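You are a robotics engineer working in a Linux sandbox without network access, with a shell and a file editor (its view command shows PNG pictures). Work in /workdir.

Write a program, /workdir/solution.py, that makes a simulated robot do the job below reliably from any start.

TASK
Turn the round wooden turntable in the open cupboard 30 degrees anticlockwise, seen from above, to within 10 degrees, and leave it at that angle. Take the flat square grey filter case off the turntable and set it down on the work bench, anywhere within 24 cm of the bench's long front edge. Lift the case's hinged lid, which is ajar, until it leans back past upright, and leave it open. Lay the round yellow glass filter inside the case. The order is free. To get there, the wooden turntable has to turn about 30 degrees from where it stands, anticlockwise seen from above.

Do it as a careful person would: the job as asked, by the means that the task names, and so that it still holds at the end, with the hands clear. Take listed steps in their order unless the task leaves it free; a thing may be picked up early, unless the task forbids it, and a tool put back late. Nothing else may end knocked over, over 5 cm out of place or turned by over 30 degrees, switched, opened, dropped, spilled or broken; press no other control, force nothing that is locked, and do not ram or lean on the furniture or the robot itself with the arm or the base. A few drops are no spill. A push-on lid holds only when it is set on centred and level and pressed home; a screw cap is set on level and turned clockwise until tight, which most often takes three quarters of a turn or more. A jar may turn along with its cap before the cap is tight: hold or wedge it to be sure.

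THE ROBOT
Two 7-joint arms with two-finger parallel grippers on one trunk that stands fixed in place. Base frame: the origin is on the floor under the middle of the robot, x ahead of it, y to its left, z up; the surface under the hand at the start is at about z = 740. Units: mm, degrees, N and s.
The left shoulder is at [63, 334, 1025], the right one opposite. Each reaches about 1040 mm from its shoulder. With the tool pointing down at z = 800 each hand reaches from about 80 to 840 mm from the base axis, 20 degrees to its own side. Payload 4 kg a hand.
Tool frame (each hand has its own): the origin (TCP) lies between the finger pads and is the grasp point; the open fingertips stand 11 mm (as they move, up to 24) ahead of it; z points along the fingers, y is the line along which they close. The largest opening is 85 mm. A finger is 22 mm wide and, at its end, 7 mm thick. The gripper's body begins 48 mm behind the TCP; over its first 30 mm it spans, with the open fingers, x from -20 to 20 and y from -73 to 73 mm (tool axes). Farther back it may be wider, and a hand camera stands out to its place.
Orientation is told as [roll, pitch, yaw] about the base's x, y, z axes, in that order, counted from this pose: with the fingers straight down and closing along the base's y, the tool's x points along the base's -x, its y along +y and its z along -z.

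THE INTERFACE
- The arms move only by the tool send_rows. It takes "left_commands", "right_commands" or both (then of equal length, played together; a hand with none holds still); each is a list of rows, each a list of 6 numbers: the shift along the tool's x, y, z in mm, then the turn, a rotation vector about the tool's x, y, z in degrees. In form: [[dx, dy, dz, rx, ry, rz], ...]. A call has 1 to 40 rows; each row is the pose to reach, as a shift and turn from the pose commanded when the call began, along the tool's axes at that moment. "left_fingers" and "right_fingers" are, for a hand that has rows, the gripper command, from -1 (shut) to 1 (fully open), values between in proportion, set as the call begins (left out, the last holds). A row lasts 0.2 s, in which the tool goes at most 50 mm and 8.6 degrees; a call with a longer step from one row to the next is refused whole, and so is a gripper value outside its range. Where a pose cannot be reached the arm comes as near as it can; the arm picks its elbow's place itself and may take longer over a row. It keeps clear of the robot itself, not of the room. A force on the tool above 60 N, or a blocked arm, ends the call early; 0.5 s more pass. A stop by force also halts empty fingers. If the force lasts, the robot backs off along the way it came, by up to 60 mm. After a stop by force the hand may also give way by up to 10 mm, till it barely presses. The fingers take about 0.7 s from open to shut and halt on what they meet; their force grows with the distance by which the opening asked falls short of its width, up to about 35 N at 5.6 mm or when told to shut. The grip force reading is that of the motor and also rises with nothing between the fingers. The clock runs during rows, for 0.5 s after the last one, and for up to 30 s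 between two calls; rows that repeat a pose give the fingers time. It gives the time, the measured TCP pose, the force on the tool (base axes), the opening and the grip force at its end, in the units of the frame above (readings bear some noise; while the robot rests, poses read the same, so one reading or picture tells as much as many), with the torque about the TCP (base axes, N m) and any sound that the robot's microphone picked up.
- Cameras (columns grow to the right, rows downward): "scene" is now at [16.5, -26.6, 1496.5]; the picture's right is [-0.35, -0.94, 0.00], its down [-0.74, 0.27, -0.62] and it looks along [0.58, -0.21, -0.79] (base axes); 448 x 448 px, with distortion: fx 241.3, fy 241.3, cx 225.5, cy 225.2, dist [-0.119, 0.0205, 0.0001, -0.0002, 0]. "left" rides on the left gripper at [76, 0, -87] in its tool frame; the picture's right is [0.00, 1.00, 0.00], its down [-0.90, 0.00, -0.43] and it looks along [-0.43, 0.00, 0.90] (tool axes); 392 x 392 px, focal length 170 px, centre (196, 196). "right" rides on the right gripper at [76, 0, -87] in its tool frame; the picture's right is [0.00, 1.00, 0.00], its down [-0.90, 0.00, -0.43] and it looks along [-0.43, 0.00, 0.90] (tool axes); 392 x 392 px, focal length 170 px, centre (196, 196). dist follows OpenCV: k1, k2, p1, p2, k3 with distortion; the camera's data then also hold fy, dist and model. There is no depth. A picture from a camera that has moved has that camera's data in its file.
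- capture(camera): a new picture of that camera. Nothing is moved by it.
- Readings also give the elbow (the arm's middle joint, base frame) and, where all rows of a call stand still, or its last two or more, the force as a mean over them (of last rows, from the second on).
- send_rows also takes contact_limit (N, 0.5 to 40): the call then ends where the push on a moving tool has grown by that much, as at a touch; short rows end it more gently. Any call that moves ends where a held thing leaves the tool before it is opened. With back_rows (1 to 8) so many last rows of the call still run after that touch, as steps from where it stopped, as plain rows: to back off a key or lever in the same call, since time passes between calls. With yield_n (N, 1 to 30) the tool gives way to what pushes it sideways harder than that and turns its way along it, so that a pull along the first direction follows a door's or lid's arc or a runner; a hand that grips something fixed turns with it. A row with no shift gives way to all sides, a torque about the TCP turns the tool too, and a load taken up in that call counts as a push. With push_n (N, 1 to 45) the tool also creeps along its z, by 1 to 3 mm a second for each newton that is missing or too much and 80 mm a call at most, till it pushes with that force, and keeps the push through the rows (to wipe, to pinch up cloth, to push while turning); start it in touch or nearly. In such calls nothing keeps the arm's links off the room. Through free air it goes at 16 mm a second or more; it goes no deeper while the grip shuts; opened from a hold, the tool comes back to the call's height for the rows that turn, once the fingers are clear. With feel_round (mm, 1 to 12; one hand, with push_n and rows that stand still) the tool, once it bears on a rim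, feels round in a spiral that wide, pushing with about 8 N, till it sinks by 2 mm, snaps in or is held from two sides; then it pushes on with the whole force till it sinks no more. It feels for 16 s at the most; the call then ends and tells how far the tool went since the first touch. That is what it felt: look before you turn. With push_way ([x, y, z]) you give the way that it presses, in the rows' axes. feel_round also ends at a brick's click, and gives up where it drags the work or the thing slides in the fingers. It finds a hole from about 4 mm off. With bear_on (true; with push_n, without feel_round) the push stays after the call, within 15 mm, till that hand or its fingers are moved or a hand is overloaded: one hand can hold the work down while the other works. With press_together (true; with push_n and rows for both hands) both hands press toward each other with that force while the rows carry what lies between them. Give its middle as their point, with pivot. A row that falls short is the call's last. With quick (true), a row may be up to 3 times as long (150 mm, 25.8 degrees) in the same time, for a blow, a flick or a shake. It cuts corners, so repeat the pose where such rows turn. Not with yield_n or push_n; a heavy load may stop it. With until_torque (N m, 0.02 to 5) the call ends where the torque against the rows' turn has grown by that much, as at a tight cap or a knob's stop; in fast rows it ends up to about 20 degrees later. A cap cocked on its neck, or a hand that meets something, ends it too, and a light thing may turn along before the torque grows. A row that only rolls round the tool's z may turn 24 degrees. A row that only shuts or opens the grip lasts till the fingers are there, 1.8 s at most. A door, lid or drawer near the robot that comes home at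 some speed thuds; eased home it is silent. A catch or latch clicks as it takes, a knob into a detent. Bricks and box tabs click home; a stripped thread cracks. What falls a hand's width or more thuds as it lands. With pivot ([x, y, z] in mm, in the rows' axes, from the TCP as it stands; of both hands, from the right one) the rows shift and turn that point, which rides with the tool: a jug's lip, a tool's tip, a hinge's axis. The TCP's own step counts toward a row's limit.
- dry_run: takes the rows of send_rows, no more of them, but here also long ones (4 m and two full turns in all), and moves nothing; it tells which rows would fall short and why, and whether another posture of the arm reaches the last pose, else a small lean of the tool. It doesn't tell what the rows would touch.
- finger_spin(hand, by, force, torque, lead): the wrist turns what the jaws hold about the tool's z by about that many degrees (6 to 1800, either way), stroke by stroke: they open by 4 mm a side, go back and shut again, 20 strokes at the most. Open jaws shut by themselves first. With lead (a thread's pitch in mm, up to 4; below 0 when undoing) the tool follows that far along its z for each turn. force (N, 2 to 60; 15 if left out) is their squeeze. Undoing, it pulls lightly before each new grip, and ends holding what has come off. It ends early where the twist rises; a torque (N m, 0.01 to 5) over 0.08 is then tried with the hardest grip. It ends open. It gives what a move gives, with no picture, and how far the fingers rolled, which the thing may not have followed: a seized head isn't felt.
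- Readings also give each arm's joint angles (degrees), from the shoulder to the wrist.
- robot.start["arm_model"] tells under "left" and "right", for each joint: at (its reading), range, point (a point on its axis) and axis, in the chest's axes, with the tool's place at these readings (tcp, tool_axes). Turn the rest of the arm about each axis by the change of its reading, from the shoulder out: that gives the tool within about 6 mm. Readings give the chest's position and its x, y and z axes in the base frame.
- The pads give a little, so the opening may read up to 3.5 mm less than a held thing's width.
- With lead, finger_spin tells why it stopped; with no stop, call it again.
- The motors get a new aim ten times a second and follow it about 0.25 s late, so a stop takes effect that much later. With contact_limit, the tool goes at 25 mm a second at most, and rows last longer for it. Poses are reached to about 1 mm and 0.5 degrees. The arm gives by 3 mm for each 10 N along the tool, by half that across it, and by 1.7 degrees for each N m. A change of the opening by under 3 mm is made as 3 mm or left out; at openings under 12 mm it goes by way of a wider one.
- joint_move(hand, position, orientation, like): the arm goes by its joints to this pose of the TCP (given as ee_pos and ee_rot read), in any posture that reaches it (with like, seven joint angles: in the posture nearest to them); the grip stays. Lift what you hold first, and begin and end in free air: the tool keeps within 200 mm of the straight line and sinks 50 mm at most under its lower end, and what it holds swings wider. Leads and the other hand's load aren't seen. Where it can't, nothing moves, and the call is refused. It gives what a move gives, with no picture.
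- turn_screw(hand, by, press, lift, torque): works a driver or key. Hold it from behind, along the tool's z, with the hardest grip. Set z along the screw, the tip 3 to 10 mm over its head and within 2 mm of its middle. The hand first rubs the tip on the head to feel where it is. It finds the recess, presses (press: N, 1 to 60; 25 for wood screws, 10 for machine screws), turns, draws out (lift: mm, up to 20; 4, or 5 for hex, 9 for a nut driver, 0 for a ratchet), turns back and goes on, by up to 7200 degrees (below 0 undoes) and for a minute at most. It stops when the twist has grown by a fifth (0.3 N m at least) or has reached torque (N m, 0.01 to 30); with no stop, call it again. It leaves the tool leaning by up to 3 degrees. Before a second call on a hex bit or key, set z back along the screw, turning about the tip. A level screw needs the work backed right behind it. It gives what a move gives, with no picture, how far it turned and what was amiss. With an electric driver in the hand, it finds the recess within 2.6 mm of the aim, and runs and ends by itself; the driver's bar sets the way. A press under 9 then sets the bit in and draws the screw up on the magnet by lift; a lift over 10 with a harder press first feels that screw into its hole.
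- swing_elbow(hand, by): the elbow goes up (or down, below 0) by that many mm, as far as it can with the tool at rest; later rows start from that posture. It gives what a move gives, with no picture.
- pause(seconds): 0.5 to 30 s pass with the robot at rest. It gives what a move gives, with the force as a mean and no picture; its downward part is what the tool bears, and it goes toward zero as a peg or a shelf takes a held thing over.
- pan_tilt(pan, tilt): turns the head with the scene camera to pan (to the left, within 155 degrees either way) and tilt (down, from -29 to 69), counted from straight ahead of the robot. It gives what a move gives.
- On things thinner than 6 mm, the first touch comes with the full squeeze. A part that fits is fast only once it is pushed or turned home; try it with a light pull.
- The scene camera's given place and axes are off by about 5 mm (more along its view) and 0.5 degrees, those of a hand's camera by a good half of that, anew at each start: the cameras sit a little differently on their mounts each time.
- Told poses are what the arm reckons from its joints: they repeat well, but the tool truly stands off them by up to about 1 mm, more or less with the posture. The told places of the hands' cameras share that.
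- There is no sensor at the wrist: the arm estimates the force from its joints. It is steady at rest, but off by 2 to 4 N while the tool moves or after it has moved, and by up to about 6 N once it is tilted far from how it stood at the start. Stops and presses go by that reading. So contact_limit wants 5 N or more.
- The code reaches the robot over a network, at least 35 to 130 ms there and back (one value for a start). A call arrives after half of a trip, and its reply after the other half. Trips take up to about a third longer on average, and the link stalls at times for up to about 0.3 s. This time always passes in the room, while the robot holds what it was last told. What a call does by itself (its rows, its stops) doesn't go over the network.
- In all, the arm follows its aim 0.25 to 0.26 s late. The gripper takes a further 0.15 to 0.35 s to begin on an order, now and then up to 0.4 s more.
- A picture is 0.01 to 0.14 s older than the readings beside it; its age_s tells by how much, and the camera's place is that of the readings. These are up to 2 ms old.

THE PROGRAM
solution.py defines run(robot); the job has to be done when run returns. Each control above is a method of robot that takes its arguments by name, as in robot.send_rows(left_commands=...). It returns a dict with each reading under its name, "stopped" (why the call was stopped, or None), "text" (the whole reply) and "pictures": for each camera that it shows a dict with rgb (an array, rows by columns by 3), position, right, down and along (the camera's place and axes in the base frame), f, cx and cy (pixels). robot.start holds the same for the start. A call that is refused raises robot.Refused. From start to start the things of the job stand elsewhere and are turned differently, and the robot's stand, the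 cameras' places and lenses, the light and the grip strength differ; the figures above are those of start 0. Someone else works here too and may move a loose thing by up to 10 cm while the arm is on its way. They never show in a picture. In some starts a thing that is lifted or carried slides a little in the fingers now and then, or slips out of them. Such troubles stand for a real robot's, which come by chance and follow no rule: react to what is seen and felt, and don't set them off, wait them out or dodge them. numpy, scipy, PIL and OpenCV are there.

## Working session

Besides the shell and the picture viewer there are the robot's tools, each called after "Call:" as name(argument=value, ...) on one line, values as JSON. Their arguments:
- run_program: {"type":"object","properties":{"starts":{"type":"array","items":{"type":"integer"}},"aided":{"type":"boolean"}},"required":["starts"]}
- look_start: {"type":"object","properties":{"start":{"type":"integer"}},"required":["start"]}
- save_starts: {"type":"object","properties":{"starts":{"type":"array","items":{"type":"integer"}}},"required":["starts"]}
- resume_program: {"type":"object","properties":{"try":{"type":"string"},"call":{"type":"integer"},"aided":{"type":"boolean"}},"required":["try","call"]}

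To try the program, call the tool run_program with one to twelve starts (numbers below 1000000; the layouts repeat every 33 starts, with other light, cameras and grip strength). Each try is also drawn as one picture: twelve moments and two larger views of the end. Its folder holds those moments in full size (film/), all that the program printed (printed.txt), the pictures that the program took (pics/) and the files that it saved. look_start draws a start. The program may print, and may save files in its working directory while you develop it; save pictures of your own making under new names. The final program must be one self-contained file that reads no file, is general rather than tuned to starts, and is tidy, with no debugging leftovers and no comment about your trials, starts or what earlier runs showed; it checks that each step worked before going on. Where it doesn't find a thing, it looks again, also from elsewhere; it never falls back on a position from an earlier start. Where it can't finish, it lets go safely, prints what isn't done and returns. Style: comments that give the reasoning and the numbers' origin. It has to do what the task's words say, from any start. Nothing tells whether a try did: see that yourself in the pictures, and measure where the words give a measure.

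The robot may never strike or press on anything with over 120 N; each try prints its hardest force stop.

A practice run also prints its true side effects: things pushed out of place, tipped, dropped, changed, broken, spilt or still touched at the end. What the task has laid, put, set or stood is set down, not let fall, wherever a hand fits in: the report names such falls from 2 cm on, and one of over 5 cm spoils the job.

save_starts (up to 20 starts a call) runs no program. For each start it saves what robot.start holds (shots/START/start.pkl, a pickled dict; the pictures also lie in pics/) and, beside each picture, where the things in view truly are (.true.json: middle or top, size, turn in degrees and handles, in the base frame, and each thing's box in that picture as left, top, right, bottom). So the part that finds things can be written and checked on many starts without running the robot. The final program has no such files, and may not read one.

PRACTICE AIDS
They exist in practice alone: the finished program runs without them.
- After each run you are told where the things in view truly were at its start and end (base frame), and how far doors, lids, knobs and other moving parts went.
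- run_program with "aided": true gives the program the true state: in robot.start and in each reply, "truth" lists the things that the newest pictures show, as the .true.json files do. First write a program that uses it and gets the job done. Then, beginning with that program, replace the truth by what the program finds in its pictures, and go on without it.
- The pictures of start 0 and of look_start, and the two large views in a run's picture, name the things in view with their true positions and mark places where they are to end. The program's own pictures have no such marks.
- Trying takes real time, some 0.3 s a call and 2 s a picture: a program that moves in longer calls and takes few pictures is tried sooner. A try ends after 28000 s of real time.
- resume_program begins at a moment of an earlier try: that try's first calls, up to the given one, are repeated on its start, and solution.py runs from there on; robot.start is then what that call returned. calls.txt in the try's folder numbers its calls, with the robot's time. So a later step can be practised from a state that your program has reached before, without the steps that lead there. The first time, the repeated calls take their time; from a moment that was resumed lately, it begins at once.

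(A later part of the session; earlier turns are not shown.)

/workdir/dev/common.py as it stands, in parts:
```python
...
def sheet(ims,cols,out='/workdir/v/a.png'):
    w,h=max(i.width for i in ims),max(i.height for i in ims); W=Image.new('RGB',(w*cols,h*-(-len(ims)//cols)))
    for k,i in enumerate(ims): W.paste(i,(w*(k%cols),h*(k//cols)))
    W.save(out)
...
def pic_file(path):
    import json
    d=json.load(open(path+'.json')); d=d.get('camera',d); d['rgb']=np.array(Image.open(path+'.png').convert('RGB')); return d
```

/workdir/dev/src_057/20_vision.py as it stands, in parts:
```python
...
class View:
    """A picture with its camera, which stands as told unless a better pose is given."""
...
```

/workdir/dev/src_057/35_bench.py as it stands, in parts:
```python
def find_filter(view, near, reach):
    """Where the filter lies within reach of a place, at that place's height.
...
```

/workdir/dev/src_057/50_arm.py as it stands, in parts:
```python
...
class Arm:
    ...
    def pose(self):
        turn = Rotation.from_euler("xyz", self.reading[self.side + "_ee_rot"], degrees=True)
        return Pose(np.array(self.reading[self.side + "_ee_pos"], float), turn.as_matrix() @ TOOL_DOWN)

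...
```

Call:
run_program(starts=[245,246,247,254,262,263,243,233,241,250,253,258])

```text
start 245: the program ran to its end; ended at 210 s after 95 calls; force stops 0; side effects: none; picture: runs/057_start245/film.png
truly, at the start (base frame, mm): wooden turntable middle [910.0, -190.0, 973.0], turned to -0.0 degrees (shut 0.0, open 360.0); grey filter case middle [822.0, -103.0, 990.0], turned -81.0 degrees; bench front strip top [315.0, 0.0, 740.0], turned -90.0 degrees; grey filter case lid middle [827.0, -103.0, 1020.0], turned to 24.6 degrees (shut 0.0, open 125.0); yellow filter middle [327.0, 82.0, 743.0], turned -137.0 degrees; grey filter case top [823.0, -103.0, 986.0], turned -81.0 degrees; wide-angle lens front cap middle [482.0, 68.0, 841.0], turned -70.0 degrees; cupboard wing latch middle [540.0, -545.0, 1172.0], turned to 90.0 degrees (shut 0.0, open 90.0); wide-angle lens focus ring middle [482.0, 68.0, 804.0], turned to 0.0 degrees (shut 0.0, open 120.0); wide-angle lens middle [482.0, 68.0, 792.0], turned -70.0 degrees; reportage lens front cap middle [572.0, 0.0, 829.0], turned -82.0 degrees
truly, at the end (base frame, mm): wooden turntable middle [910.0, -190.0, 973.0], turned to 29.1 degrees (shut 0.0, open 360.0); grey filter case middle [343.0, -256.0, 747.0], turned -165.0 degrees; bench front strip top [315.0, 0.0, 740.0], turned -90.0 degrees; grey filter case lid middle [362.0, -326.0, 798.0], turned to 118.0 degrees (shut 0.0, open 125.0); yellow filter middle [343.0, -258.0, 747.0], turned -137.0 degrees; grey filter case top [343.0, -257.0, 743.0], turned -165.0 degrees; ultra-wide lens front cap middle [480.0, -70.0, 799.0], turned -115.0 degrees; ultra-wide lens focus ring middle [480.0, -70.0, 787.0], turned to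 0.0 degrees (shut 0.0, open 120.0); ultra-wide lens middle [480.0, -70.0, 771.0], turned -115.0 degrees; ultra-wide lens aperture ring middle [480.0, -70.0, 760.0], turned to 0.0 degrees (shut 0.0, open 51.0); right cupboard door middle [646.0, -455.0, 990.0], turned to 128.0 degrees (shut 0.0, open 128.0); wide-angle lens front cap middle [482.0, 68.0, 841.0], turned -70.0 degrees; reportage lens front cap middle [572.0, 0.0, 829.0], turned -82.0 degrees; wide-angle lens focus ring middle [482.0, 68.0, 804.0], turned to 0.0 degrees (shut 0.0, open 120.0); reportage lens focus ring middle [572.0, 0.0, 799.0], turned to 0.0 degrees (shut 0.0, open 120.0); wide-angle lens middle [482.0, 68.0, 792.0], turned -70.0 degrees
truly, parts that move: wooden turntable turns from 0 (shut) to 360 (open) degrees: -0 at the start, -0 to 29.1 on the way, 29.1 at the end; grey filter case lid turns from 0 (shut) to 125 (open) degrees: 24.6 at the start, 23.4 to 118.3 on the way, 118 at the end; cupboard wing latch turns from 0 (shut) to 90 (open) degrees: 90 at the start, 90 to 90 on the way, 90 at the end; wide-angle lens focus ring turns from 0 (shut) to 120 (open) degrees: 0 at the start, 0 to 0 on the way, 0 at the end; right cupboard door turns from 0 (shut) to 128 (open) degrees: 128 at the start, 128 to 128 on the way, 128 at the end; portrait lens focus ring turns from 0 (shut) to 120 (open) degrees: 0 at the start, 0 to 0 on the way, 0 at the end; telephoto lens aperture ring turns from 0 (shut) to 51 (open) degrees: 0 at the start, 0 to 0 on the way, 0 at the end; left cupboard door turns from 0 (shut) to 125 (open) degrees: 0 at the start, 0 to 0 on the way, 0 at the end
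Done: turntable at 29 degrees, lid at 118 degrees.

start 246: the program ran to its end; ended at 324 s after 141 calls; force stops 0; side effects: none; picture: runs/057_start246/film.png
truly, at the start (base frame, mm): wooden turntable middle [910.0, -190.0, 973.0], turned to -0.0 degrees (shut 0.0, open 360.0); grey filter case middle [854.0, -118.0, 990.0], turned -72.0 degrees; bench front strip top [315.0, 0.0, 740.0], turned -90.0 degrees; grey filter case lid middle [859.0, -117.0, 1020.0], turned to 24.6 degrees (shut 0.0, open 125.0); yellow filter middle [321.0, 82.0, 743.0], turned -117.0 degrees; grey filter case top [855.0, -118.0, 986.0], turned -72.0 degrees; wide-angle lens front cap middle [482.0, 68.0, 841.0], turned -70.0 degrees; wide-angle lens focus ring middle [482.0, 68.0, 804.0], turned to 0.0 degrees (shut 0.0, open 120.0); wide-angle lens middle [482.0, 68.0, 792.0], turned -70.0 degrees; reportage lens front cap middle [572.0, 0.0, 829.0], turned -82.0 degrees
truly, at the end (base frame, mm): wooden turntable middle [910.0, -190.0, 973.0], turned to 28.8 degrees (shut 0.0, open 360.0); grey filter case middle [357.0, -256.0, 747.0], turned -179.0 degrees; bench front strip top [315.0, 0.0, 740.0], turned -90.0 degrees; grey filter case lid middle [357.0, -329.0, 798.0], turned to 117.8 degrees (shut 0.0, open 125.0); yellow filter middle [357.0, -259.0, 747.0], turned -117.0 degrees; grey filter case top [357.0, -257.0, 743.0], turned -179.0 degrees; ultra-wide lens front cap middle [480.0, -70.0, 799.0], turned -115.0 degrees; ultra-wide lens focus ring middle [480.0, -70.0, 787.0], turned to 0.0 degrees (shut 0.0, open 120.0); ultra-wide lens middle [480.0, -70.0, 771.0], turned -115.0 degrees; ultra-wide lens aperture ring middle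 [480.0, -70.0, 760.0], turned to 0.0 degrees (shut 0.0, open 51.0); right cupboard door middle [646.0, -455.0, 990.0], turned to 128.0 degrees (shut 0.0, open 128.0); wide-angle lens front cap middle [482.0, 68.0, 841.0], turned -70.0 degrees; reportage lens front cap middle [572.0, 0.0, 829.0], turned -82.0 degrees; wide-angle lens focus ring middle [482.0, 68.0, 804.0], turned to 0.0 degrees (shut 0.0, open 120.0); reportage lens focus ring middle [572.0, 0.0, 799.0], turned to 0.0 degrees (shut 0.0, open 120.0); wide-angle lens middle [482.0, 68.0, 792.0], turned -70.0 degrees
truly, parts that move: wooden turntable turns from 0 (shut) to 360 (open) degrees: -0 at the start, -0 to 28.9 on the way, 28.8 at the end; grey filter case lid turns from 0 (shut) to 125 (open) degrees: 24.6 at the start, 23.5 to 117.9 on the way, 117.8 at the end; wide-angle lens focus ring turns from 0 (shut) to 120 (open) degrees: 0 at the start, 0 to 0 on the way, 0 at the end; right cupboard door turns from 0 (shut) to 128 (open) degrees: 128 at the start, 128 to 128 on the way, 128 at the end; cupboard wing latch turns from 0 (shut) to 90 (open) degrees: 90 at the start, 90 to 90 on the way, 90 at the end; telephoto lens aperture ring turns from 0 (shut) to 51 (open) degrees: 0 at the start, 0 to 0 on the way, 0 at the end; telephoto lens focus ring turns from 0 (shut) to 120 (open) degrees: 0 at the start, 0 to 0 on the way, 0 at the end; portrait lens focus ring turns from 0 (shut) to 120 (open) degrees: 0 at the start, 0 to 0 on the way, 0 at the end
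setting the case on the bench: stopped in row 32 (right hand): the held thing left the tool; the commanded pose is now the measured one
Done: turntable at 29 degrees, lid at 121 degrees.

start 247: the program ran to its end; ended at 346 s after 135 calls; force stops 0; side effects: none; picture: runs/057_start247/film.png
truly, at the start (base frame, mm): wooden turntable middle [910.0, -190.0, 973.0], turned to -0.0 degrees (shut 0.0, open 360.0); grey filter case middle [832.0, -114.0, 990.0], turned 45.0 degrees; bench front strip top [315.0, 0.0, 740.0], turned -90.0 degrees; grey filter case lid middle [828.0, -110.0, 1020.0], turned to 24.6 degrees (shut 0.0, open 125.0); yellow filter middle [360.0, 55.0, 743.0], turned -128.0 degrees; grey filter case top [831.0, -113.0, 986.0], turned 45.0 degrees; wide-angle lens front cap middle [482.0, 68.0, 841.0], turned -70.0 degrees; wide-angle lens focus ring middle [482.0, 68.0, 804.0], turned to 0.0 degrees (shut 0.0, open 120.0); wide-angle lens middle [482.0, 68.0, 792.0], turned -70.0 degrees
truly, at the end (base frame, mm): wooden turntable middle [910.0, -189.0, 973.0], turned to 31.8 degrees (shut 0.0, open 360.0); grey filter case middle [333.0, -529.0, 747.0], turned -120.0 degrees; bench front strip top [315.0, 0.0, 740.0], turned -90.0 degrees; grey filter case lid middle [396.0, -566.0, 797.0], turned to 118.7 degrees (shut 0.0, open 125.0); yellow filter middle [334.0, -530.0, 747.0], turned 98.0 degrees; grey filter case top [333.0, -530.0, 743.0], turned -120.0 degrees; ultra-wide lens front cap middle [480.0, -70.0, 799.0], turned -115.0 degrees; ultra-wide lens focus ring middle [480.0, -70.0, 787.0], turned to 0.0 degrees (shut 0.0, open 120.0); ultra-wide lens middle [480.0, -70.0, 771.0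], turned -115.0 degrees; ultra-wide lens aperture ring middle [480.0, -70.0, 760.0], turned to 0.0 degrees (shut 0.0, open 51.0); right cupboard door middle [646.0, -455.0, 990.0], turned to 128.0 degrees (shut 0.0, open 128.0); wide-angle lens front cap middle [482.0, 68.0, 841.0], turned -70.0 degrees; reportage lens front cap middle [572.0, 0.0, 829.0], turned -82.0 degrees; wide-angle lens focus ring middle [482.0, 68.0, 804.0], turned to 0.0 degrees (shut 0.0, open 120.0); reportage lens focus ring middle [572.0, 0.0, 799.0], turned to 0.0 degrees (shut 0.0, open 120.0); wide-angle lens middle [482.0, 68.0, 792.0], turned -70.0 degrees
truly, parts that move: wooden turntable turns from 0 (shut) to 360 (open) degrees: -0 at the start, -14.1 to 31.8 on the way, 31.8 at the end; grey filter case lid turns from 0 (shut) to 125 (open) degrees: 24.6 at the start, 22.6 to 118.7 on the way, 118.7 at the end; wide-angle lens focus ring turns from 0 (shut) to 120 (open) degrees: 0 at the start, 0 to 0 on the way, 0 at the end; right cupboard door turns from 0 (shut) to 128 (open) degrees: 128 at the start, 128 to 128 on the way, 128 at the end; cupboard wing latch turns from 0 (shut) to 90 (open) degrees: 90 at the start, 90 to 90 on the way, 90 at the end; macro lens aperture ring turns from 0 (shut) to 60 (open) degrees: 0 at the start, 0 to 0 on the way, 0 at the end; macro lens focus ring turns from 0 (shut) to 120 (open) degrees: 0 at the start, 0 to 0 on the way, 0 at the end; left cupboard door turns from 0 (shut) to 125 (open) degrees: 0 at the start, 0 to 0 on the way, 0 at the end
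Done: turntable at 31 degrees, lid at 119 degrees.

start 254: the program ran to its end; ended at 239 s after 99 calls; force stops 0; side effects: none; picture: runs/057_start254/film.png
truly, at the start (base frame, mm): wooden turntable middle [910.0, -190.0, 973.0], turned to -0.0 degrees (shut 0.0, open 360.0); grey filter case middle [848.0, -123.0, 990.0], turned -4.0 degrees; bench front strip top [315.0, 0.0, 740.0], turned -90.0 degrees; grey filter case lid middle [848.0, -118.0, 1020.0], turned to 24.6 degrees (shut 0.0, open 125.0); yellow filter middle [221.0, 22.0, 743.0], turned 168.0 degrees; grey filter case top [848.0, -122.0, 986.0], turned -4.0 degrees; wide-angle lens front cap middle [482.0, 68.0, 841.0], turned -70.0 degrees; cupboard wing latch middle [540.0, -545.0, 1172.0], turned to 90.0 degrees (shut 0.0, open 90.0); wide-angle lens focus ring middle [482.0, 68.0, 804.0], turned to 0.0 degrees (shut 0.0, open 120.0); wide-angle lens middle [482.0, 68.0, 792.0], turned -70.0 degrees; reportage lens front cap middle [572.0, 0.0, 829.0], turned -82.0 degrees
truly, at the end (base frame, mm): wooden turntable middle [910.0, -189.0, 973.0], turned to 29.9 degrees (shut 0.0, open 360.0); grey filter case middle [338.0, -141.0, 747.0], turned -60.0 degrees; bench front strip top [315.0, 0.0, 740.0], turned -90.0 degrees; grey filter case lid middle [401.0, -105.0, 797.0], turned to 118.4 degrees (shut 0.0, open 125.0); yellow filter middle [342.0, -142.0, 747.0], turned 168.0 degrees; grey filter case top [338.0, -141.0, 743.0], turned -60.0 degrees; ultra-wide lens front cap middle [480.0, -70.0, 799.0], turned -115.0 degrees; ultra-wide lens focus ring middle [480.0, -70.0, 787.0], turned to 0.0 degrees (shut 0.0, open 120.0); ultra-wide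 lens middle [480.0, -70.0, 771.0], turned -115.0 degrees; right cupboard door middle [646.0, -455.0, 990.0], turned to 128.0 degrees (shut 0.0, open 128.0); wide-angle lens front cap middle [482.0, 68.0, 841.0], turned -70.0 degrees; reportage lens front cap middle [572.0, 0.0, 829.0], turned -82.0 degrees; wide-angle lens focus ring middle [482.0, 68.0, 804.0], turned to 0.0 degrees (shut 0.0, open 120.0); reportage lens focus ring middle [572.0, 0.0, 799.0], turned to 0.0 degrees (shut 0.0, open 120.0); wide-angle lens middle [482.0, 68.0, 792.0], turned -70.0 degrees; reportage lens middle [572.0, 0.0, 786.0], turned -82.0 degrees
truly, parts that move: wooden turntable turns from 0 (shut) to 360 (open) degrees: -0 at the start, -0 to 29.9 on the way, 29.9 at the end; grey filter case lid turns from 0 (shut) to 125 (open) degrees: 24.6 at the start, 22.8 to 118.4 on the way, 118.4 at the end; cupboard wing latch turns from 0 (shut) to 90 (open) degrees: 90 at the start, 90 to 90 on the way, 90 at the end; wide-angle lens focus ring turns from 0 (shut) to 120 (open) degrees: 0 at the start, 0 to 0 on the way, 0 at the end; right cupboard door turns from 0 (shut) to 128 (open) degrees: 128 at the start, 128 to 128 on the way, 128 at the end; telephoto lens aperture ring turns from 0 (shut) to 51 (open) degrees: 0 at the start, 0 to 0 on the way, 0 at the end; telephoto lens focus ring turns from 0 (shut) to 120 (open) degrees: 0 at the start, 0 to 0 on the way, 0 at the end; portrait lens focus ring turns from 0 (shut) to 120 (open) degrees: 0 at the start, 0 to 0 on the way, 0 at the end
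Done: turntable at 29 degrees, lid at 118 degrees.

start 262: the program ran to its end; ended at 246 s after 116 calls; force stops 0; side effects: none; picture: runs/057_start262/film.png
truly, at the start (base frame, mm): wooden turntable middle [960.0, -190.0, 973.0], turned to -0.0 degrees (shut 0.0, open 360.0); grey filter case middle [896.0, -121.0, 990.0], turned -85.0 degrees; bench front strip top [365.0, 0.0, 740.0], turned -90.0 degrees; grey filter case lid middle [901.0, -121.0, 1020.0], turned to 24.6 degrees (shut 0.0, open 125.0); yellow filter middle [405.0, 62.0, 743.0], turned -3.0 degrees; grey filter case top [897.0, -121.0, 986.0], turned -85.0 degrees; wide-angle lens front cap middle [532.0, 68.0, 841.0], turned -70.0 degrees; wide-angle lens focus ring middle [532.0, 68.0, 804.0], turned to 0.0 degrees (shut 0.0, open 120.0); wide-angle lens middle [532.0, 68.0, 792.0], turned -70.0 degrees
truly, at the end (base frame, mm): wooden turntable middle [960.0, -190.0, 973.0], turned to 29.2 degrees (shut 0.0, open 360.0); grey filter case middle [399.0, -258.0, 747.0], turned -166.0 degrees; bench front strip top [365.0, 0.0, 740.0], turned -90.0 degrees; grey filter case lid middle [417.0, -329.0, 797.0], turned to 118.5 degrees (shut 0.0, open 125.0); yellow filter middle [400.0, -259.0, 747.0], turned -3.0 degrees; grey filter case top [399.0, -259.0, 743.0], turned -166.0 degrees; ultra-wide lens front cap middle [530.0, -70.0, 799.0], turned -115.0 degrees; ultra-wide lens middle [530.0, -70.0, 771.0], turned -115.0 degrees; right cupboard door middle [696.0, -455.0, 990.0], turned to 128.0 degrees (shut 0.0, open 128.0); wide-angle lens front cap middle [532.0, 68.0, 841.0], turned -70.0 degrees; reportage lens front cap middle [622.0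, 0.0, 829.0], turned -82.0 degrees; wide-angle lens focus ring middle [532.0, 68.0, 804.0], turned to 0.0 degrees (shut 0.0, open 120.0); reportage lens focus ring middle [622.0, 0.0, 799.0], turned to 0.0 degrees (shut 0.0, open 120.0); wide-angle lens middle [532.0, 68.0, 792.0], turned -70.0 degrees; reportage lens middle [622.0, 0.0, 786.0], turned -82.0 degrees
truly, parts that move: wooden turntable turns from 0 (shut) to 360 (open) degrees: -0 at the start, -0 to 29.3 on the way, 29.2 at the end; grey filter case lid turns from 0 (shut) to 125 (open) degrees: 24.6 at the start, 23.7 to 118.5 on the way, 118.5 at the end; wide-angle lens focus ring turns from 0 (shut) to 120 (open) degrees: 0 at the start, 0 to 0 on the way, 0 at the end; cupboard wing latch turns from 0 (shut) to 90 (open) degrees: 90 at the start, 90 to 90 on the way, 90 at the end; right cupboard door turns from 0 (shut) to 128 (open) degrees: 128 at the start, 128 to 128 on the way, 128 at the end; telephoto lens aperture ring turns from 0 (shut) to 51 (open) degrees: 0 at the start, 0 to 0 on the way, 0 at the end; telephoto lens focus ring turns from 0 (shut) to 120 (open) degrees: 0 at the start, 0 to 0 on the way, 0 at the end; portrait lens focus ring turns from 0 (shut) to 120 (open) degrees: 0 at the start, 0 to 0 on the way, 0 at the end
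laying the filter in the case: the filter is no longer where it was
Done: turntable at 29 degrees, lid at 123 degrees.

start 263: the program ran to its end; ended at 262 s after 113 calls; force stops 0; side effects: none; picture: runs/057_start263/film.png
truly, at the start (base frame, mm): wooden turntable middle [910.0, -190.0, 973.0], turned to -0.0 degrees (shut 0.0, open 360.0); grey filter case middle [844.0, -119.0, 990.0], turned -56.0 degrees; bench front strip top [315.0, 0.0, 740.0], turned -90.0 degrees; grey filter case lid middle [848.0, -116.0, 1020.0], turned to 24.6 degrees (shut 0.0, open 125.0); yellow filter middle [360.0, 64.0, 743.0], turned 110.0 degrees; grey filter case top [845.0, -118.0, 986.0], turned -56.0 degrees; wide-angle lens front cap middle [482.0, 68.0, 841.0], turned -70.0 degrees; wide-angle lens focus ring middle [482.0, 68.0, 804.0], turned to 0.0 degrees (shut 0.0, open 120.0); wide-angle lens middle [482.0, 68.0, 792.0], turned -70.0 degrees; cupboard wing latch middle [540.0, -545.0, 1172.0], turned to 90.0 degrees (shut 0.0, open 90.0); reportage lens front cap middle [572.0, 0.0, 829.0], turned -82.0 degrees; ultra-wide lens front cap middle [480.0, -70.0, 799.0], turned -115.0 degrees
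truly, at the end (base frame, mm): wooden turntable middle [910.0, -190.0, 973.0], turned to 28.8 degrees (shut 0.0, open 360.0); grey filter case middle [343.0, -142.0, 747.0], turned -60.0 degrees; bench front strip top [315.0, 0.0, 740.0], turned -90.0 degrees; grey filter case lid middle [407.0, -105.0, 797.0], turned to 118.9 degrees (shut 0.0, open 125.0); yellow filter middle [345.0, -143.0, 747.0], turned -161.0 degrees; grey filter case top [344.0, -142.0, 743.0], turned -60.0 degrees; ultra-wide lens front cap middle [480.0, -70.0, 799.0], turned -115.0 degrees; ultra-wide lens focus ring middle [480.0, -70.0, 787.0], turned to 0.0 degrees (shut 0.0, open 120.0); ultra-wide lens middle [480.0, -70.0, 771.0], turned -115.0 degrees; right cupboard door middle [646.0, -455.0, 990.0], turned to 128.0 degrees (shut 0.0, open 128.0); wide-angle lens front cap middle [482.0, 68.0, 841.0], turned -70.0 degrees; reportage lens front cap middle [572.0, 0.0, 829.0], turned -82.0 degrees; wide-angle lens focus ring middle [482.0, 68.0, 804.0], turned to 0.0 degrees (shut 0.0, open 120.0); reportage lens focus ring middle [572.0, 0.0, 799.0], turned to 0.0 degrees (shut 0.0, open 120.0); wide-angle lens middle [482.0, 68.0, 792.0], turned -70.0 degrees; reportage lens middle [572.0, 0.0, 786.0], turned -82.0 degrees
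truly, parts that move: wooden turntable turns from 0 (shut) to 360 (open) degrees: -0 at the start, -0 to 28.8 on the way, 28.8 at the end; grey filter case lid turns from 0 (shut) to 125 (open) degrees: 24.6 at the start, 23.5 to 118.9 on the way, 118.9 at the end; wide-angle lens focus ring turns from 0 (shut) to 120 (open) degrees: 0 at the start, 0 to 0 on the way, 0 at the end; cupboard wing latch turns from 0 (shut) to 90 (open) degrees: 90 at the start, 90 to 90 on the way, 90 at the end; right cupboard door turns from 0 (shut) to 128 (open) degrees: 128 at the start, 128 to 128 on the way, 128 at the end; telephoto lens aperture ring turns from 0 (shut) to 51 (open) degrees: 0 at the start, 0 to 0 on the way, 0 at the end; ultra-wide lens focus ring turns from 0 (shut) to 120 (open) degrees: 0 at the start, 0 to 0 on the way, 0 at the end; telephoto lens focus ring turns from 0 (shut) to 120 (open) degrees: 0 at the start, 0 to 0 on the way, 0 at the end
laying the filter in the case: the filter is no longer where it was
Done: turntable at 28 degrees, lid at 121 degrees.

start 243: the program ran to its end; ended at 848 s after 300 calls; force stops 0; side effects: none; picture: runs/057_start243/film.png
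truly, at the start (base frame, mm): wooden turntable middle [960.0, -240.0, 973.0], turned to -0.0 degrees (shut 0.0, open 360.0); grey filter case middle [884.0, -135.0, 990.0], turned -135.0 degrees; bench front strip top [365.0, -50.0, 740.0], turned -90.0 degrees; grey filter case lid middle [888.0, -138.0, 1020.0], turned to 24.6 degrees (shut 0.0, open 125.0); yellow filter middle [374.0, 47.0, 743.0], turned 21.0 degrees; grey filter case top [885.0, -135.0, 986.0], turned -135.0 degrees; wide-angle lens front cap middle [532.0, 18.0, 841.0], turned -70.0 degrees; wide-angle lens focus ring middle [532.0, 18.0, 804.0], turned to 0.0 degrees (shut 0.0, open 120.0); wide-angle lens middle [532.0, 18.0, 792.0], turned -70.0 degrees
truly, at the end (base frame, mm): wooden turntable middle [960.0, -240.0, 973.0], turned to 29.7 degrees (shut 0.0, open 360.0); grey filter case middle [403.0, -238.0, 747.0], turned 179.0 degrees; bench front strip top [365.0, -50.0, 740.0], turned -90.0 degrees; grey filter case lid middle [402.0, -311.0, 798.0], turned to 118.2 degrees (shut 0.0, open 125.0); yellow filter middle [404.0, -242.0, 747.0], turned -99.0 degrees; grey filter case top [403.0, -239.0, 743.0], turned 179.0 degrees; ultra-wide lens front cap middle [530.0, -120.0, 799.0], turned -115.0 degrees; ultra-wide lens focus ring middle [530.0, -120.0, 787.0], turned to 0.0 degrees (shut 0.0, open 120.0); ultra-wide lens middle [530.0, -120.0, 771.0], turned -115.0 degrees; ultra-wide lens aperture ring middle [530.0, -120.0, 760.0], turned to 0.0 degrees (shut 0.0, open 51.0); wide-angle lens front cap middle [532.0, 18.0, 841.0], turned -70.0 degrees; reportage lens front cap middle [622.0, -50.0, 829.0], turned -82.0 degrees; wide-angle lens focus ring middle [532.0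, 18.0, 804.0], turned to 0.0 degrees (shut 0.0, open 120.0); wide-angle lens middle [532.0, 18.0, 792.0], turned -70.0 degrees; reportage lens focus ring middle [622.0, -50.0, 799.0], turned to 0.0 degrees (shut 0.0, open 120.0); reportage lens middle [622.0, -50.0, 786.0], turned -82.0 degrees
truly, parts that move: wooden turntable turns from 0 (shut) to 360 (open) degrees: -0 at the start, -0 to 29.7 on the way, 29.7 at the end; grey filter case lid turns from 0 (shut) to 125 (open) degrees: 24.6 at the start, 24.6 to 118.4 on the way, 118.2 at the end; wide-angle lens focus ring turns from 0 (shut) to 120 (open) degrees: 0 at the start, 0 to 0 on the way, 0 at the end; right cupboard door turns from 0 (shut) to 128 (open) degrees: 128 at the start, 128 to 128 on the way, 128 at the end; cupboard wing latch turns from 0 (shut) to 90 (open) degrees: 90 at the start, 90 to 90 on the way, 90 at the end; ultra-wide lens focus ring turns from 0 (shut) to 120 (open) degrees: 0 at the start, 0 to 0 on the way, 0 at the end; left cupboard door turns from 0 (shut) to 125 (open) degrees: 0 at the start, 0 to 0 on the way, 0 at the end; macro lens aperture ring turns from 0 (shut) to 60 (open) degrees: 0 at the start, 0 to 0 on the way, 0 at the end
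setting the case on the bench: stopped in row 5 (right hand): the held thing left the tool; the commanded pose is now the measured one
setting the case on the bench: the opening reads 0.0 mm, which is not the tray's wall
setting the case on the bench: the case is no longer where it was
laying the filter in the case: stopped in row 13 (right hand): the held thing left the tool; the commanded pose is now the measured one
laying the filter in the case: the opening reads 0.0 mm, which is not the filter
laying the filter in the case: the filter lay where it could not be gripped, and was pushed
laying the filter in the case: the filter lay where it could not be gripped, and was pushed
laying the filter in the case: the filter lay where it could not be gripped, and was pushed
Done: turntable at 30 degrees, lid at 122 degrees.

start 233: the program ran to its end; ended at 210 s after 91 calls; force stops 0; side effects: none; picture: runs/057_start233/film.png
truly, at the start (base frame, mm): wooden turntable middle [910.0, -140.0, 973.0], turned to -0.0 degrees (shut 0.0, open 360.0); grey filter case middle [834.0, -35.0, 990.0], turned -135.0 degrees; bench front strip top [315.0, 50.0, 740.0], turned -90.0 degrees; grey filter case lid middle [838.0, -38.0, 1020.0], turned to 24.6 degrees (shut 0.0, open 125.0); yellow filter middle [234.0, 153.0, 743.0], turned 10.0 degrees; grey filter case top [835.0, -35.0, 986.0], turned -135.0 degrees; cupboard wing latch middle [540.0, -495.0, 1172.0], turned to 90.0 degrees (shut 0.0, open 90.0); wide-angle lens front cap middle [482.0, 118.0, 841.0], turned -70.0 degrees; right cupboard door middle [646.0, -405.0, 990.0], turned to 128.0 degrees (shut 0.0, open 128.0); wide-angle lens focus ring middle [482.0, 118.0, 804.0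], turned to 0.0 degrees (shut 0.0, open 120.0)
truly, at the end (base frame, mm): wooden turntable middle [910.0, -140.0, 973.0], turned to 29.9 degrees (shut 0.0, open 360.0); grey filter case middle [360.0, -259.0, 747.0], turned 180.0 degrees; bench front strip top [315.0, 50.0, 740.0], turned -90.0 degrees; grey filter case lid middle [359.0, -332.0, 797.0], turned to 118.4 degrees (shut 0.0, open 125.0); yellow filter middle [360.0, -261.0, 747.0], turned 14.0 degrees; grey filter case top [360.0, -260.0, 743.0], turned 180.0 degrees; ultra-wide lens front cap middle [480.0, -20.0, 799.0], turned -115.0 degrees; right cupboard door middle [646.0, -405.0, 990.0], turned to 128.0 degrees (shut 0.0, open 128.0); ultra-wide lens focus ring middle [480.0, -20.0, 787.0], turned to 0.0 degrees (shut 0.0, open 120.0); ultra-wide lens middle [480.0, -20.0, 771.0], turned -115.0 degrees; ultra-wide lens aperture ring middle [480.0, -20.0, 760.0], turned to 0.0 degrees (shut 0.0, open 51.0); reportage lens front cap middle [572.0, 50.0, 829.0], turned -82.0 degrees; camera battery middle [506.0, -541.0, 750.0], turned -70.0 degrees; wide-angle lens front cap middle [482.0, 118.0, 841.0], turned -70.0 degrees; reportage lens focus ring middle [572.0, 50.0, 799.0], turned to 0.0 degrees (shut 0.0, open 120.0)
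truly, parts that move: wooden turntable turns from 0 (shut) to 360 (open) degrees: -0 at the start, -0 to 29.9 on the way, 29.9 at the end; grey filter case lid turns from 0 (shut) to 125 (open) degrees: 24.6 at the start, 24 to 118.7 on the way, 118.4 at the end; cupboard wing latch turns from 0 (shut) to 90 (open) degrees: 90 at the start, 90 to 90 on the way, 90 at the end; right cupboard door turns from 0 (shut) to 128 (open) degrees: 128 at the start, 128 to 128 on the way, 128 at the end; wide-angle lens focus ring turns from 0 (shut) to 120 (open) degrees: 0 at the start, 0 to 0 on the way, 0 at the end; telephoto lens aperture ring turns from 0 (shut) to 51 (open) degrees: 0 at the start, 0 to 0 on the way, 0 at the end; telephoto lens focus ring turns from 0 (shut) to 120 (open) degrees: 0 at the start, 0 to 0 on the way, 0 at the end; ultra-wide lens focus ring turns from 0 (shut) to 120 (open) degrees: 0 at the start, 0 to 0 on the way, 0 at the end
Done: turntable at 30 degrees, lid at 119 degrees.

start 241: the program ran to its end; ended at 280 s after 131 calls; force stops 0; side effects: none; picture: runs/057_start241/film.png
truly, at the start (base frame, mm): wooden turntable middle [910.0, -140.0, 973.0], turned to -0.0 degrees (shut 0.0, open 360.0); grey filter case middle [834.0, -35.0, 990.0], turned -135.0 degrees; bench front strip top [315.0, 50.0, 740.0], turned -90.0 degrees; grey filter case lid middle [838.0, -38.0, 1020.0], turned to 24.6 degrees (shut 0.0, open 125.0); yellow filter middle [252.0, 169.0, 743.0], turned 141.0 degrees; grey filter case top [835.0, -35.0, 986.0], turned -135.0 degrees; cupboard wing latch middle [540.0, -495.0, 1172.0], turned to 90.0 degrees (shut 0.0, open 90.0); wide-angle lens front cap middle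 [482.0, 118.0, 841.0], turned -70.0 degrees; wide-angle lens focus ring middle [482.0, 118.0, 804.0], turned to 0.0 degrees (shut 0.0, open 120.0); wide-angle lens middle [482.0, 118.0, 792.0], turned -70.0 degrees; right cupboard door middle [646.0, -405.0, 990.0], turned to 128.0 degrees (shut 0.0, open 128.0)
truly, at the end (base frame, mm): wooden turntable middle [910.0, -140.0, 973.0], turned to 28.9 degrees (shut 0.0, open 360.0); grey filter case middle [356.0, -259.0, 747.0], turned -179.0 degrees; bench front strip top [315.0, 50.0, 740.0], turned -90.0 degrees; grey filter case lid middle [358.0, -332.0, 798.0], turned to 118.0 degrees (shut 0.0, open 125.0); yellow filter middle [356.0, -261.0, 747.0], turned 147.0 degrees; grey filter case top [356.0, -259.0, 743.0], turned -179.0 degrees; ultra-wide lens front cap middle [480.0, -20.0, 799.0], turned -115.0 degrees; right cupboard door middle [646.0, -405.0, 990.0], turned to 128.0 degrees (shut 0.0, open 128.0); ultra-wide lens focus ring middle [480.0, -20.0, 787.0], turned to 0.0 degrees (shut 0.0, open 120.0); ultra-wide lens middle [480.0, -20.0, 771.0], turned -115.0 degrees; ultra-wide lens aperture ring middle [480.0, -20.0, 760.0], turned to 0.0 degrees (shut 0.0, open 51.0); reportage lens front cap middle [572.0, 50.0, 829.0], turned -82.0 degrees; camera battery middle [506.0, -541.0, 750.0], turned -70.0 degrees; wide-angle lens front cap middle [482.0, 118.0, 841.0], turned -70.0 degrees; reportage lens focus ring middle [572.0, 50.0, 799.0], turned to 0.0 degrees (shut 0.0, open 120.0)
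truly, parts that move: wooden turntable turns from 0 (shut) to 360 (open) degrees: -0 at the start, -0 to 28.9 on the way, 28.9 at the end; grey filter case lid turns from 0 (shut) to 125 (open) degrees: 24.6 at the start, 24.6 to 118.2 on the way, 118 at the end; cupboard wing latch turns from 0 (shut) to 90 (open) degrees: 90 at the start, 90 to 90 on the way, 90 at the end; wide-angle lens focus ring turns from 0 (shut) to 120 (open) degrees: 0 at the start, 0 to 0 on the way, 0 at the end; right cupboard door turns from 0 (shut) to 128 (open) degrees: 128 at the start, 128 to 128 on the way, 128 at the end; telephoto lens aperture ring turns from 0 (shut) to 51 (open) degrees: 0 at the start, 0 to 0 on the way, 0 at the end; telephoto lens focus ring turns from 0 (shut) to 120 (open) degrees: 0 at the start, 0 to 0 on the way, 0 at the end; ultra-wide lens focus ring turns from 0 (shut) to 120 (open) degrees: 0 at the start, 0 to 0 on the way, 0 at the end
setting the case on the bench: stopped in row 33 (right hand): the held thing left the tool; the commanded pose is now the measured one
Done: turntable at 29 degrees, lid at 121 degrees.

start 250: the program ran to its end; ended at 205 s after 93 calls; force stops 0; side effects: none; picture: runs/057_start250/film.png
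truly, at the start (base frame, mm): wooden turntable middle [910.0, -140.0, 973.0], turned to -0.0 degrees (shut 0.0, open 360.0); grey filter case middle [834.0, -35.0, 990.0], turned -135.0 degrees; bench front strip top [315.0, 50.0, 740.0], turned -90.0 degrees; grey filter case lid middle [838.0, -38.0, 1020.0], turned to 24.6 degrees (shut 0.0, open 125.0); yellow filter middle [271.0, 144.0, 743.0], turned -76.0 degrees; grey filter case top [835.0, -35.0, 986.0], turned -135.0 degrees; wide-angle lens front cap middle [482.0, 118.0, 841.0], turned -70.0 degrees; cupboard wing latch middle [540.0, -495.0, 1172.0], turned to 90.0 degrees (shut 0.0, open 90.0); wide-angle lens focus ring middle [482.0, 118.0, 804.0], turned to 0.0 degrees (shut 0.0, open 120.0); wide-angle lens middle [482.0, 118.0, 792.0], turned -70.0 degrees; reportage lens front cap middle [572.0, 50.0, 829.0], turned -82.0 degrees; ultra-wide lens front cap middle [480.0, -20.0, 799.0], turned -115.0 degrees
truly, at the end (base frame, mm): wooden turntable middle [910.0, -140.0, 973.0], turned to 29.1 degrees (shut 0.0, open 360.0); grey filter case middle [360.0, -256.0, 747.0], turned 180.0 degrees; bench front strip top [315.0, 50.0, 740.0], turned -90.0 degrees; grey filter case lid middle [360.0, -329.0, 798.0], turned to 118.0 degrees (shut 0.0, open 125.0); yellow filter middle [360.0, -258.0, 747.0], turned -76.0 degrees; grey filter case top [360.0, -257.0, 743.0], turned 180.0 degrees; ultra-wide lens front cap middle [480.0, -20.0, 799.0], turned -115.0 degrees; right cupboard door middle [646.0, -405.0, 990.0], turned to 128.0 degrees (shut 0.0, open 128.0); ultra-wide lens focus ring middle [480.0, -20.0, 787.0], turned to 0.0 degrees (shut 0.0, open 120.0); ultra-wide lens middle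 [480.0, -20.0, 771.0], turned -115.0 degrees; ultra-wide lens aperture ring middle [480.0, -20.0, 760.0], turned to 0.0 degrees (shut 0.0, open 51.0); reportage lens front cap middle [572.0, 50.0, 829.0], turned -82.0 degrees; camera battery middle [506.0, -541.0, 750.0], turned -70.0 degrees; wide-angle lens front cap middle [482.0, 118.0, 841.0], turned -70.0 degrees; reportage lens focus ring middle [572.0, 50.0, 799.0], turned to 0.0 degrees (shut 0.0, open 120.0)
truly, parts that move: wooden turntable turns from 0 (shut) to 360 (open) degrees: -0 at the start, -0 to 29.1 on the way, 29.1 at the end; grey filter case lid turns from 0 (shut) to 125 (open) degrees: 24.6 at the start, 24.3 to 118 on the way, 118 at the end; cupboard wing latch turns from 0 (shut) to 90 (open) degrees: 90 at the start, 90 to 90 on the way, 90 at the end; wide-angle lens focus ring turns from 0 (shut) to 120 (open) degrees: 0 at the start, 0 to 0 on the way, 0 at the end; right cupboard door turns from 0 (shut) to 128 (open) degrees: 128 at the start, 128 to 128 on the way, 128 at the end; telephoto lens aperture ring turns from 0 (shut) to 51 (open) degrees: 0 at the start, 0 to 0 on the way, 0 at the end; telephoto lens focus ring turns from 0 (shut) to 120 (open) degrees: 0 at the start, 0 to 0 on the way, 0 at the end; portrait lens focus ring turns from 0 (shut) to 120 (open) degrees: 0 at the start, 0 to 0 on the way, 0 at the end
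Done: turntable at 29 degrees, lid at 122 degrees.

start 253: the program ran to its end; ended at 211 s after 91 calls; force stops 0; side effects: none; picture: runs/057_start253/film.png
truly, at the start (base frame, mm): wooden turntable middle [910.0, -140.0, 973.0], turned to -0.0 degrees (shut 0.0, open 360.0); grey filter case middle [834.0, -35.0, 990.0], turned -135.0 degrees; bench front strip top [315.0, 50.0, 740.0], turned -90.0 degrees; grey filter case lid middle [838.0, -38.0, 1020.0], turned to 24.6 degrees (shut 0.0, open 125.0); yellow filter middle [374.0, 85.0, 743.0], turned 153.0 degrees; grey filter case top [835.0, -35.0, 986.0], turned -135.0 degrees; cupboard wing latch middle [540.0, -495.0, 1172.0], turned to 90.0 degrees (shut 0.0, open 90.0); wide-angle lens front cap middle [482.0, 118.0, 841.0], turned -70.0 degrees; ultra-wide lens front cap middle [480.0, -20.0, 799.0], turned -115.0 degrees; wide-angle lens focus ring middle [482.0, 118.0, 804.0], turned to 0.0 degrees (shut 0.0, open 120.0)
truly, at the end (base frame, mm): wooden turntable middle [910.0, -140.0, 973.0], turned to 28.8 degrees (shut 0.0, open 360.0); grey filter case middle [357.0, -258.0, 747.0], turned -180.0 degrees; bench front strip top [315.0, 50.0, 740.0], turned -90.0 degrees; grey filter case lid middle [357.0, -331.0, 798.0], turned to 118.0 degrees (shut 0.0, open 125.0); yellow filter middle [357.0, -260.0, 747.0], turned -161.0 degrees; grey filter case top [357.0, -259.0, 743.0], turned -180.0 degrees; ultra-wide lens front cap middle [480.0, -20.0, 799.0], turned -115.0 degrees; right cupboard door middle [646.0, -405.0, 990.0], turned to 128.0 degrees (shut 0.0, open 128.0); ultra-wide lens focus ring middle [480.0, -20.0, 787.0], turned to 0.0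 degrees (shut 0.0, open 120.0); ultra-wide lens middle [480.0, -20.0, 771.0], turned -115.0 degrees; ultra-wide lens aperture ring middle [480.0, -20.0, 760.0], turned to 0.0 degrees (shut 0.0, open 51.0); reportage lens front cap middle [572.0, 50.0, 829.0], turned -82.0 degrees; camera battery middle [506.0, -541.0, 750.0], turned -70.0 degrees; wide-angle lens front cap middle [482.0, 118.0, 841.0], turned -70.0 degrees
truly, parts that move: wooden turntable turns from 0 (shut) to 360 (open) degrees: -0 at the start, -0 to 28.8 on the way, 28.8 at the end; grey filter case lid turns from 0 (shut) to 125 (open) degrees: 24.6 at the start, 24.3 to 118.3 on the way, 118 at the end; cupboard wing latch turns from 0 (shut) to 90 (open) degrees: 90 at the start, 90 to 90 on the way, 90 at the end; wide-angle lens focus ring turns from 0 (shut) to 120 (open) degrees: 0 at the start, 0 to 0 on the way, 0 at the end; right cupboard door turns from 0 (shut) to 128 (open) degrees: 128 at the start, 128 to 128 on the way, 128 at the end; telephoto lens aperture ring turns from 0 (shut) to 51 (open) degrees: 0 at the start, 0 to 0 on the way, 0 at the end; ultra-wide lens focus ring turns from 0 (shut) to 120 (open) degrees: 0 at the start, 0 to 0 on the way, 0 at the end; ultra-wide lens aperture ring turns from 0 (shut) to 51 (open) degrees: 0 at the start, 0 to 0 on the way, 0 at the end
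Done: turntable at 29 degrees, lid at 122 degrees.

start 258: the program ran to its end; ended at 213 s after 98 calls; force stops 0; side effects: none; picture: runs/057_start258/film.png
truly, at the start (base frame, mm): wooden turntable middle [960.0, -140.0, 973.0], turned to -0.0 degrees (shut 0.0, open 360.0); grey filter case middle [884.0, -35.0, 990.0], turned -135.0 degrees; bench front strip top [365.0, 50.0, 740.0], turned -90.0 degrees; grey filter case lid middle [888.0, -38.0, 1020.0], turned to 24.6 degrees (shut 0.0, open 125.0); yellow filter middle [369.0, 167.0, 743.0], turned 83.0 degrees; grey filter case top [885.0, -35.0, 986.0], turned -135.0 degrees; wide-angle lens front cap middle [532.0, 118.0, 841.0], turned -70.0 degrees; cupboard wing latch middle [590.0, -495.0, 1172.0], turned to 90.0 degrees (shut 0.0, open 90.0); wide-angle lens focus ring middle [532.0, 118.0, 804.0], turned to 0.0 degrees (shut 0.0, open 120.0)
truly, at the end (base frame, mm): wooden turntable middle [960.0, -140.0, 973.0], turned to 29.2 degrees (shut 0.0, open 360.0); grey filter case middle [406.0, -258.0, 747.0], turned -180.0 degrees; bench front strip top [365.0, 50.0, 740.0], turned -90.0 degrees; grey filter case lid middle [406.0, -331.0, 797.0], turned to 118.4 degrees (shut 0.0, open 125.0); yellow filter middle [405.0, -259.0, 747.0], turned 83.0 degrees; grey filter case top [406.0, -258.0, 743.0], turned -180.0 degrees; ultra-wide lens front cap middle [530.0, -20.0, 799.0], turned -115.0 degrees; right cupboard door middle [696.0, -405.0, 990.0], turned to 128.0 degrees (shut 0.0, open 128.0); ultra-wide lens focus ring middle [530.0, -20.0, 787.0], turned to 0.0 degrees (shut 0.0, open 120.0); ultra-wide lens middle [530.0, -20.0, 771.0], turned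 -115.0 degrees; ultra-wide lens aperture ring middle [530.0, -20.0, 760.0], turned to 0.0 degrees (shut 0.0, open 51.0); reportage lens front cap middle [622.0, 50.0, 829.0], turned -82.0 degrees; camera battery middle [556.0, -541.0, 750.0], turned -70.0 degrees; wide-angle lens front cap middle [532.0, 118.0, 841.0], turned -70.0 degrees
truly, parts that move: wooden turntable turns from 0 (shut) to 360 (open) degrees: -0 at the start, -0 to 29.2 on the way, 29.2 at the end; grey filter case lid turns from 0 (shut) to 125 (open) degrees: 24.6 at the start, 24 to 118.4 on the way, 118.4 at the end; cupboard wing latch turns from 0 (shut) to 90 (open) degrees: 90 at the start, 90 to 90 on the way, 90 at the end; wide-angle lens focus ring turns from 0 (shut) to 120 (open) degrees: 0 at the start, 0 to 0 on the way, 0 at the end; right cupboard door turns from 0 (shut) to 128 (open) degrees: 128 at the start, 128 to 128 on the way, 128 at the end; telephoto lens aperture ring turns from 0 (shut) to 51 (open) degrees: 0 at the start, 0 to 0 on the way, 0 at the end; telephoto lens focus ring turns from 0 (shut) to 120 (open) degrees: 0 at the start, 0 to 0 on the way, 0 at the end; portrait lens focus ring turns from 0 (shut) to 120 (open) degrees: 0 at the start, 0 to 0 on the way, 0 at the end
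Done: turntable at 29 degrees, lid at 122 degrees.
```

```bash
cd /workdir && cat > dev/k10.py <<'E'
exec(open('/workdir/dev/common.py').read())
fs=sorted(glob.glob('runs/057_start243/pics/*_right.png')+glob.glob('runs/057_start243/pics/*_scene.png')); ims=[]
for f in fs[-34:]:
    v=View(pic_file(f[:-4])); p,fit=find_filter(v,np.array([420,-120,743.]),300)
    print(f[-13:-4],v.pose.p.round(),p.round() if fit>.4 else '',round(fit,2))
    im=Image.open(f).convert('RGB').resize((280,280)); ImageDraw.Draw(im).text((3,3),f[-13:-4],fill=(0,255,255)); ims.append(im)
sheet(ims[-28:],7)
E
python dev/k10.py
```

```text
199_scene [  14.   25. 1493.] [380.  56. 743.] 0.81
201_right [327.   0. 946.] [372.  44. 743.] 0.87
203_right [321.  -7. 946.] [372.  44. 743.] 0.86
205_right [321.  -7. 876.] [372.  44. 743.] 0.94
207_right [320.  -8. 847.] [370.  42. 743.] 0.92
216_right [ 346. -172.  944.] [ 464. -174.  743.] 0.92
217_right [ 346. -172.  944.] [ 464. -174.  743.] 0.92
223_right [ 541. -173.  945.] [ 464. -174.  743.] 0.96
225_right [ 539. -172.  877.] [ 464. -174.  743.] 0.94
227_right [ 538. -174.  849.] [ 466. -174.  743.] 0.96
236_right [ 347. -171.  945.] [ 466. -152.  743.] 0.88
237_right [ 347. -171.  944.] [ 466. -152.  743.] 0.89
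252_right [ 345. -155.  945.] [468. -48. 743.] 0.78
253_right [ 345. -155.  945.] [468. -48. 743.] 0.78
256_scene [  22.  -14. 1499.]  0.0
258_scene [  13.  -48. 1506.]  0.0
260_scene [  14.   26. 1493.]  0.0
265_right [ 438. -171. 1048.] [466. -42. 743.] 0.86
280_right [ 345. -156.  944.]  0.0
281_right [ 345. -156.  944.]  0.0
283_scene [  22.  -14. 1499.]  0.0
285_scene [  13.  -48. 1506.]  0.0
287_scene [  14.   25. 1492.] [478.  80. 743.] 0.41
291_right [ 437.  -62. 1048.] [468.  62. 743.] 0.86
304_right [ 345. -155.  945.]  0.0
305_right [ 345. -155.  944.]  0.0
307_scene [  22.  -14. 1499.] [482. 122. 743.] 0.81
312_right [560. 122. 946.] [476. 114. 743.] 0.68
314_right [547. 114. 946.] [476. 116. 743.] 0.72
316_right [548. 115. 876.] [474. 116. 743.] 0.76
318_right [546. 115. 846.] [474. 118. 743.] 0.91
322_right [ 396. -233.  916.]  0.36
331_right [ 345. -158.  944.] [ 406. -246.  743.] 0.91
332_right [ 345. -158.  944.] [ 406. -246.  743.] 0.9
```

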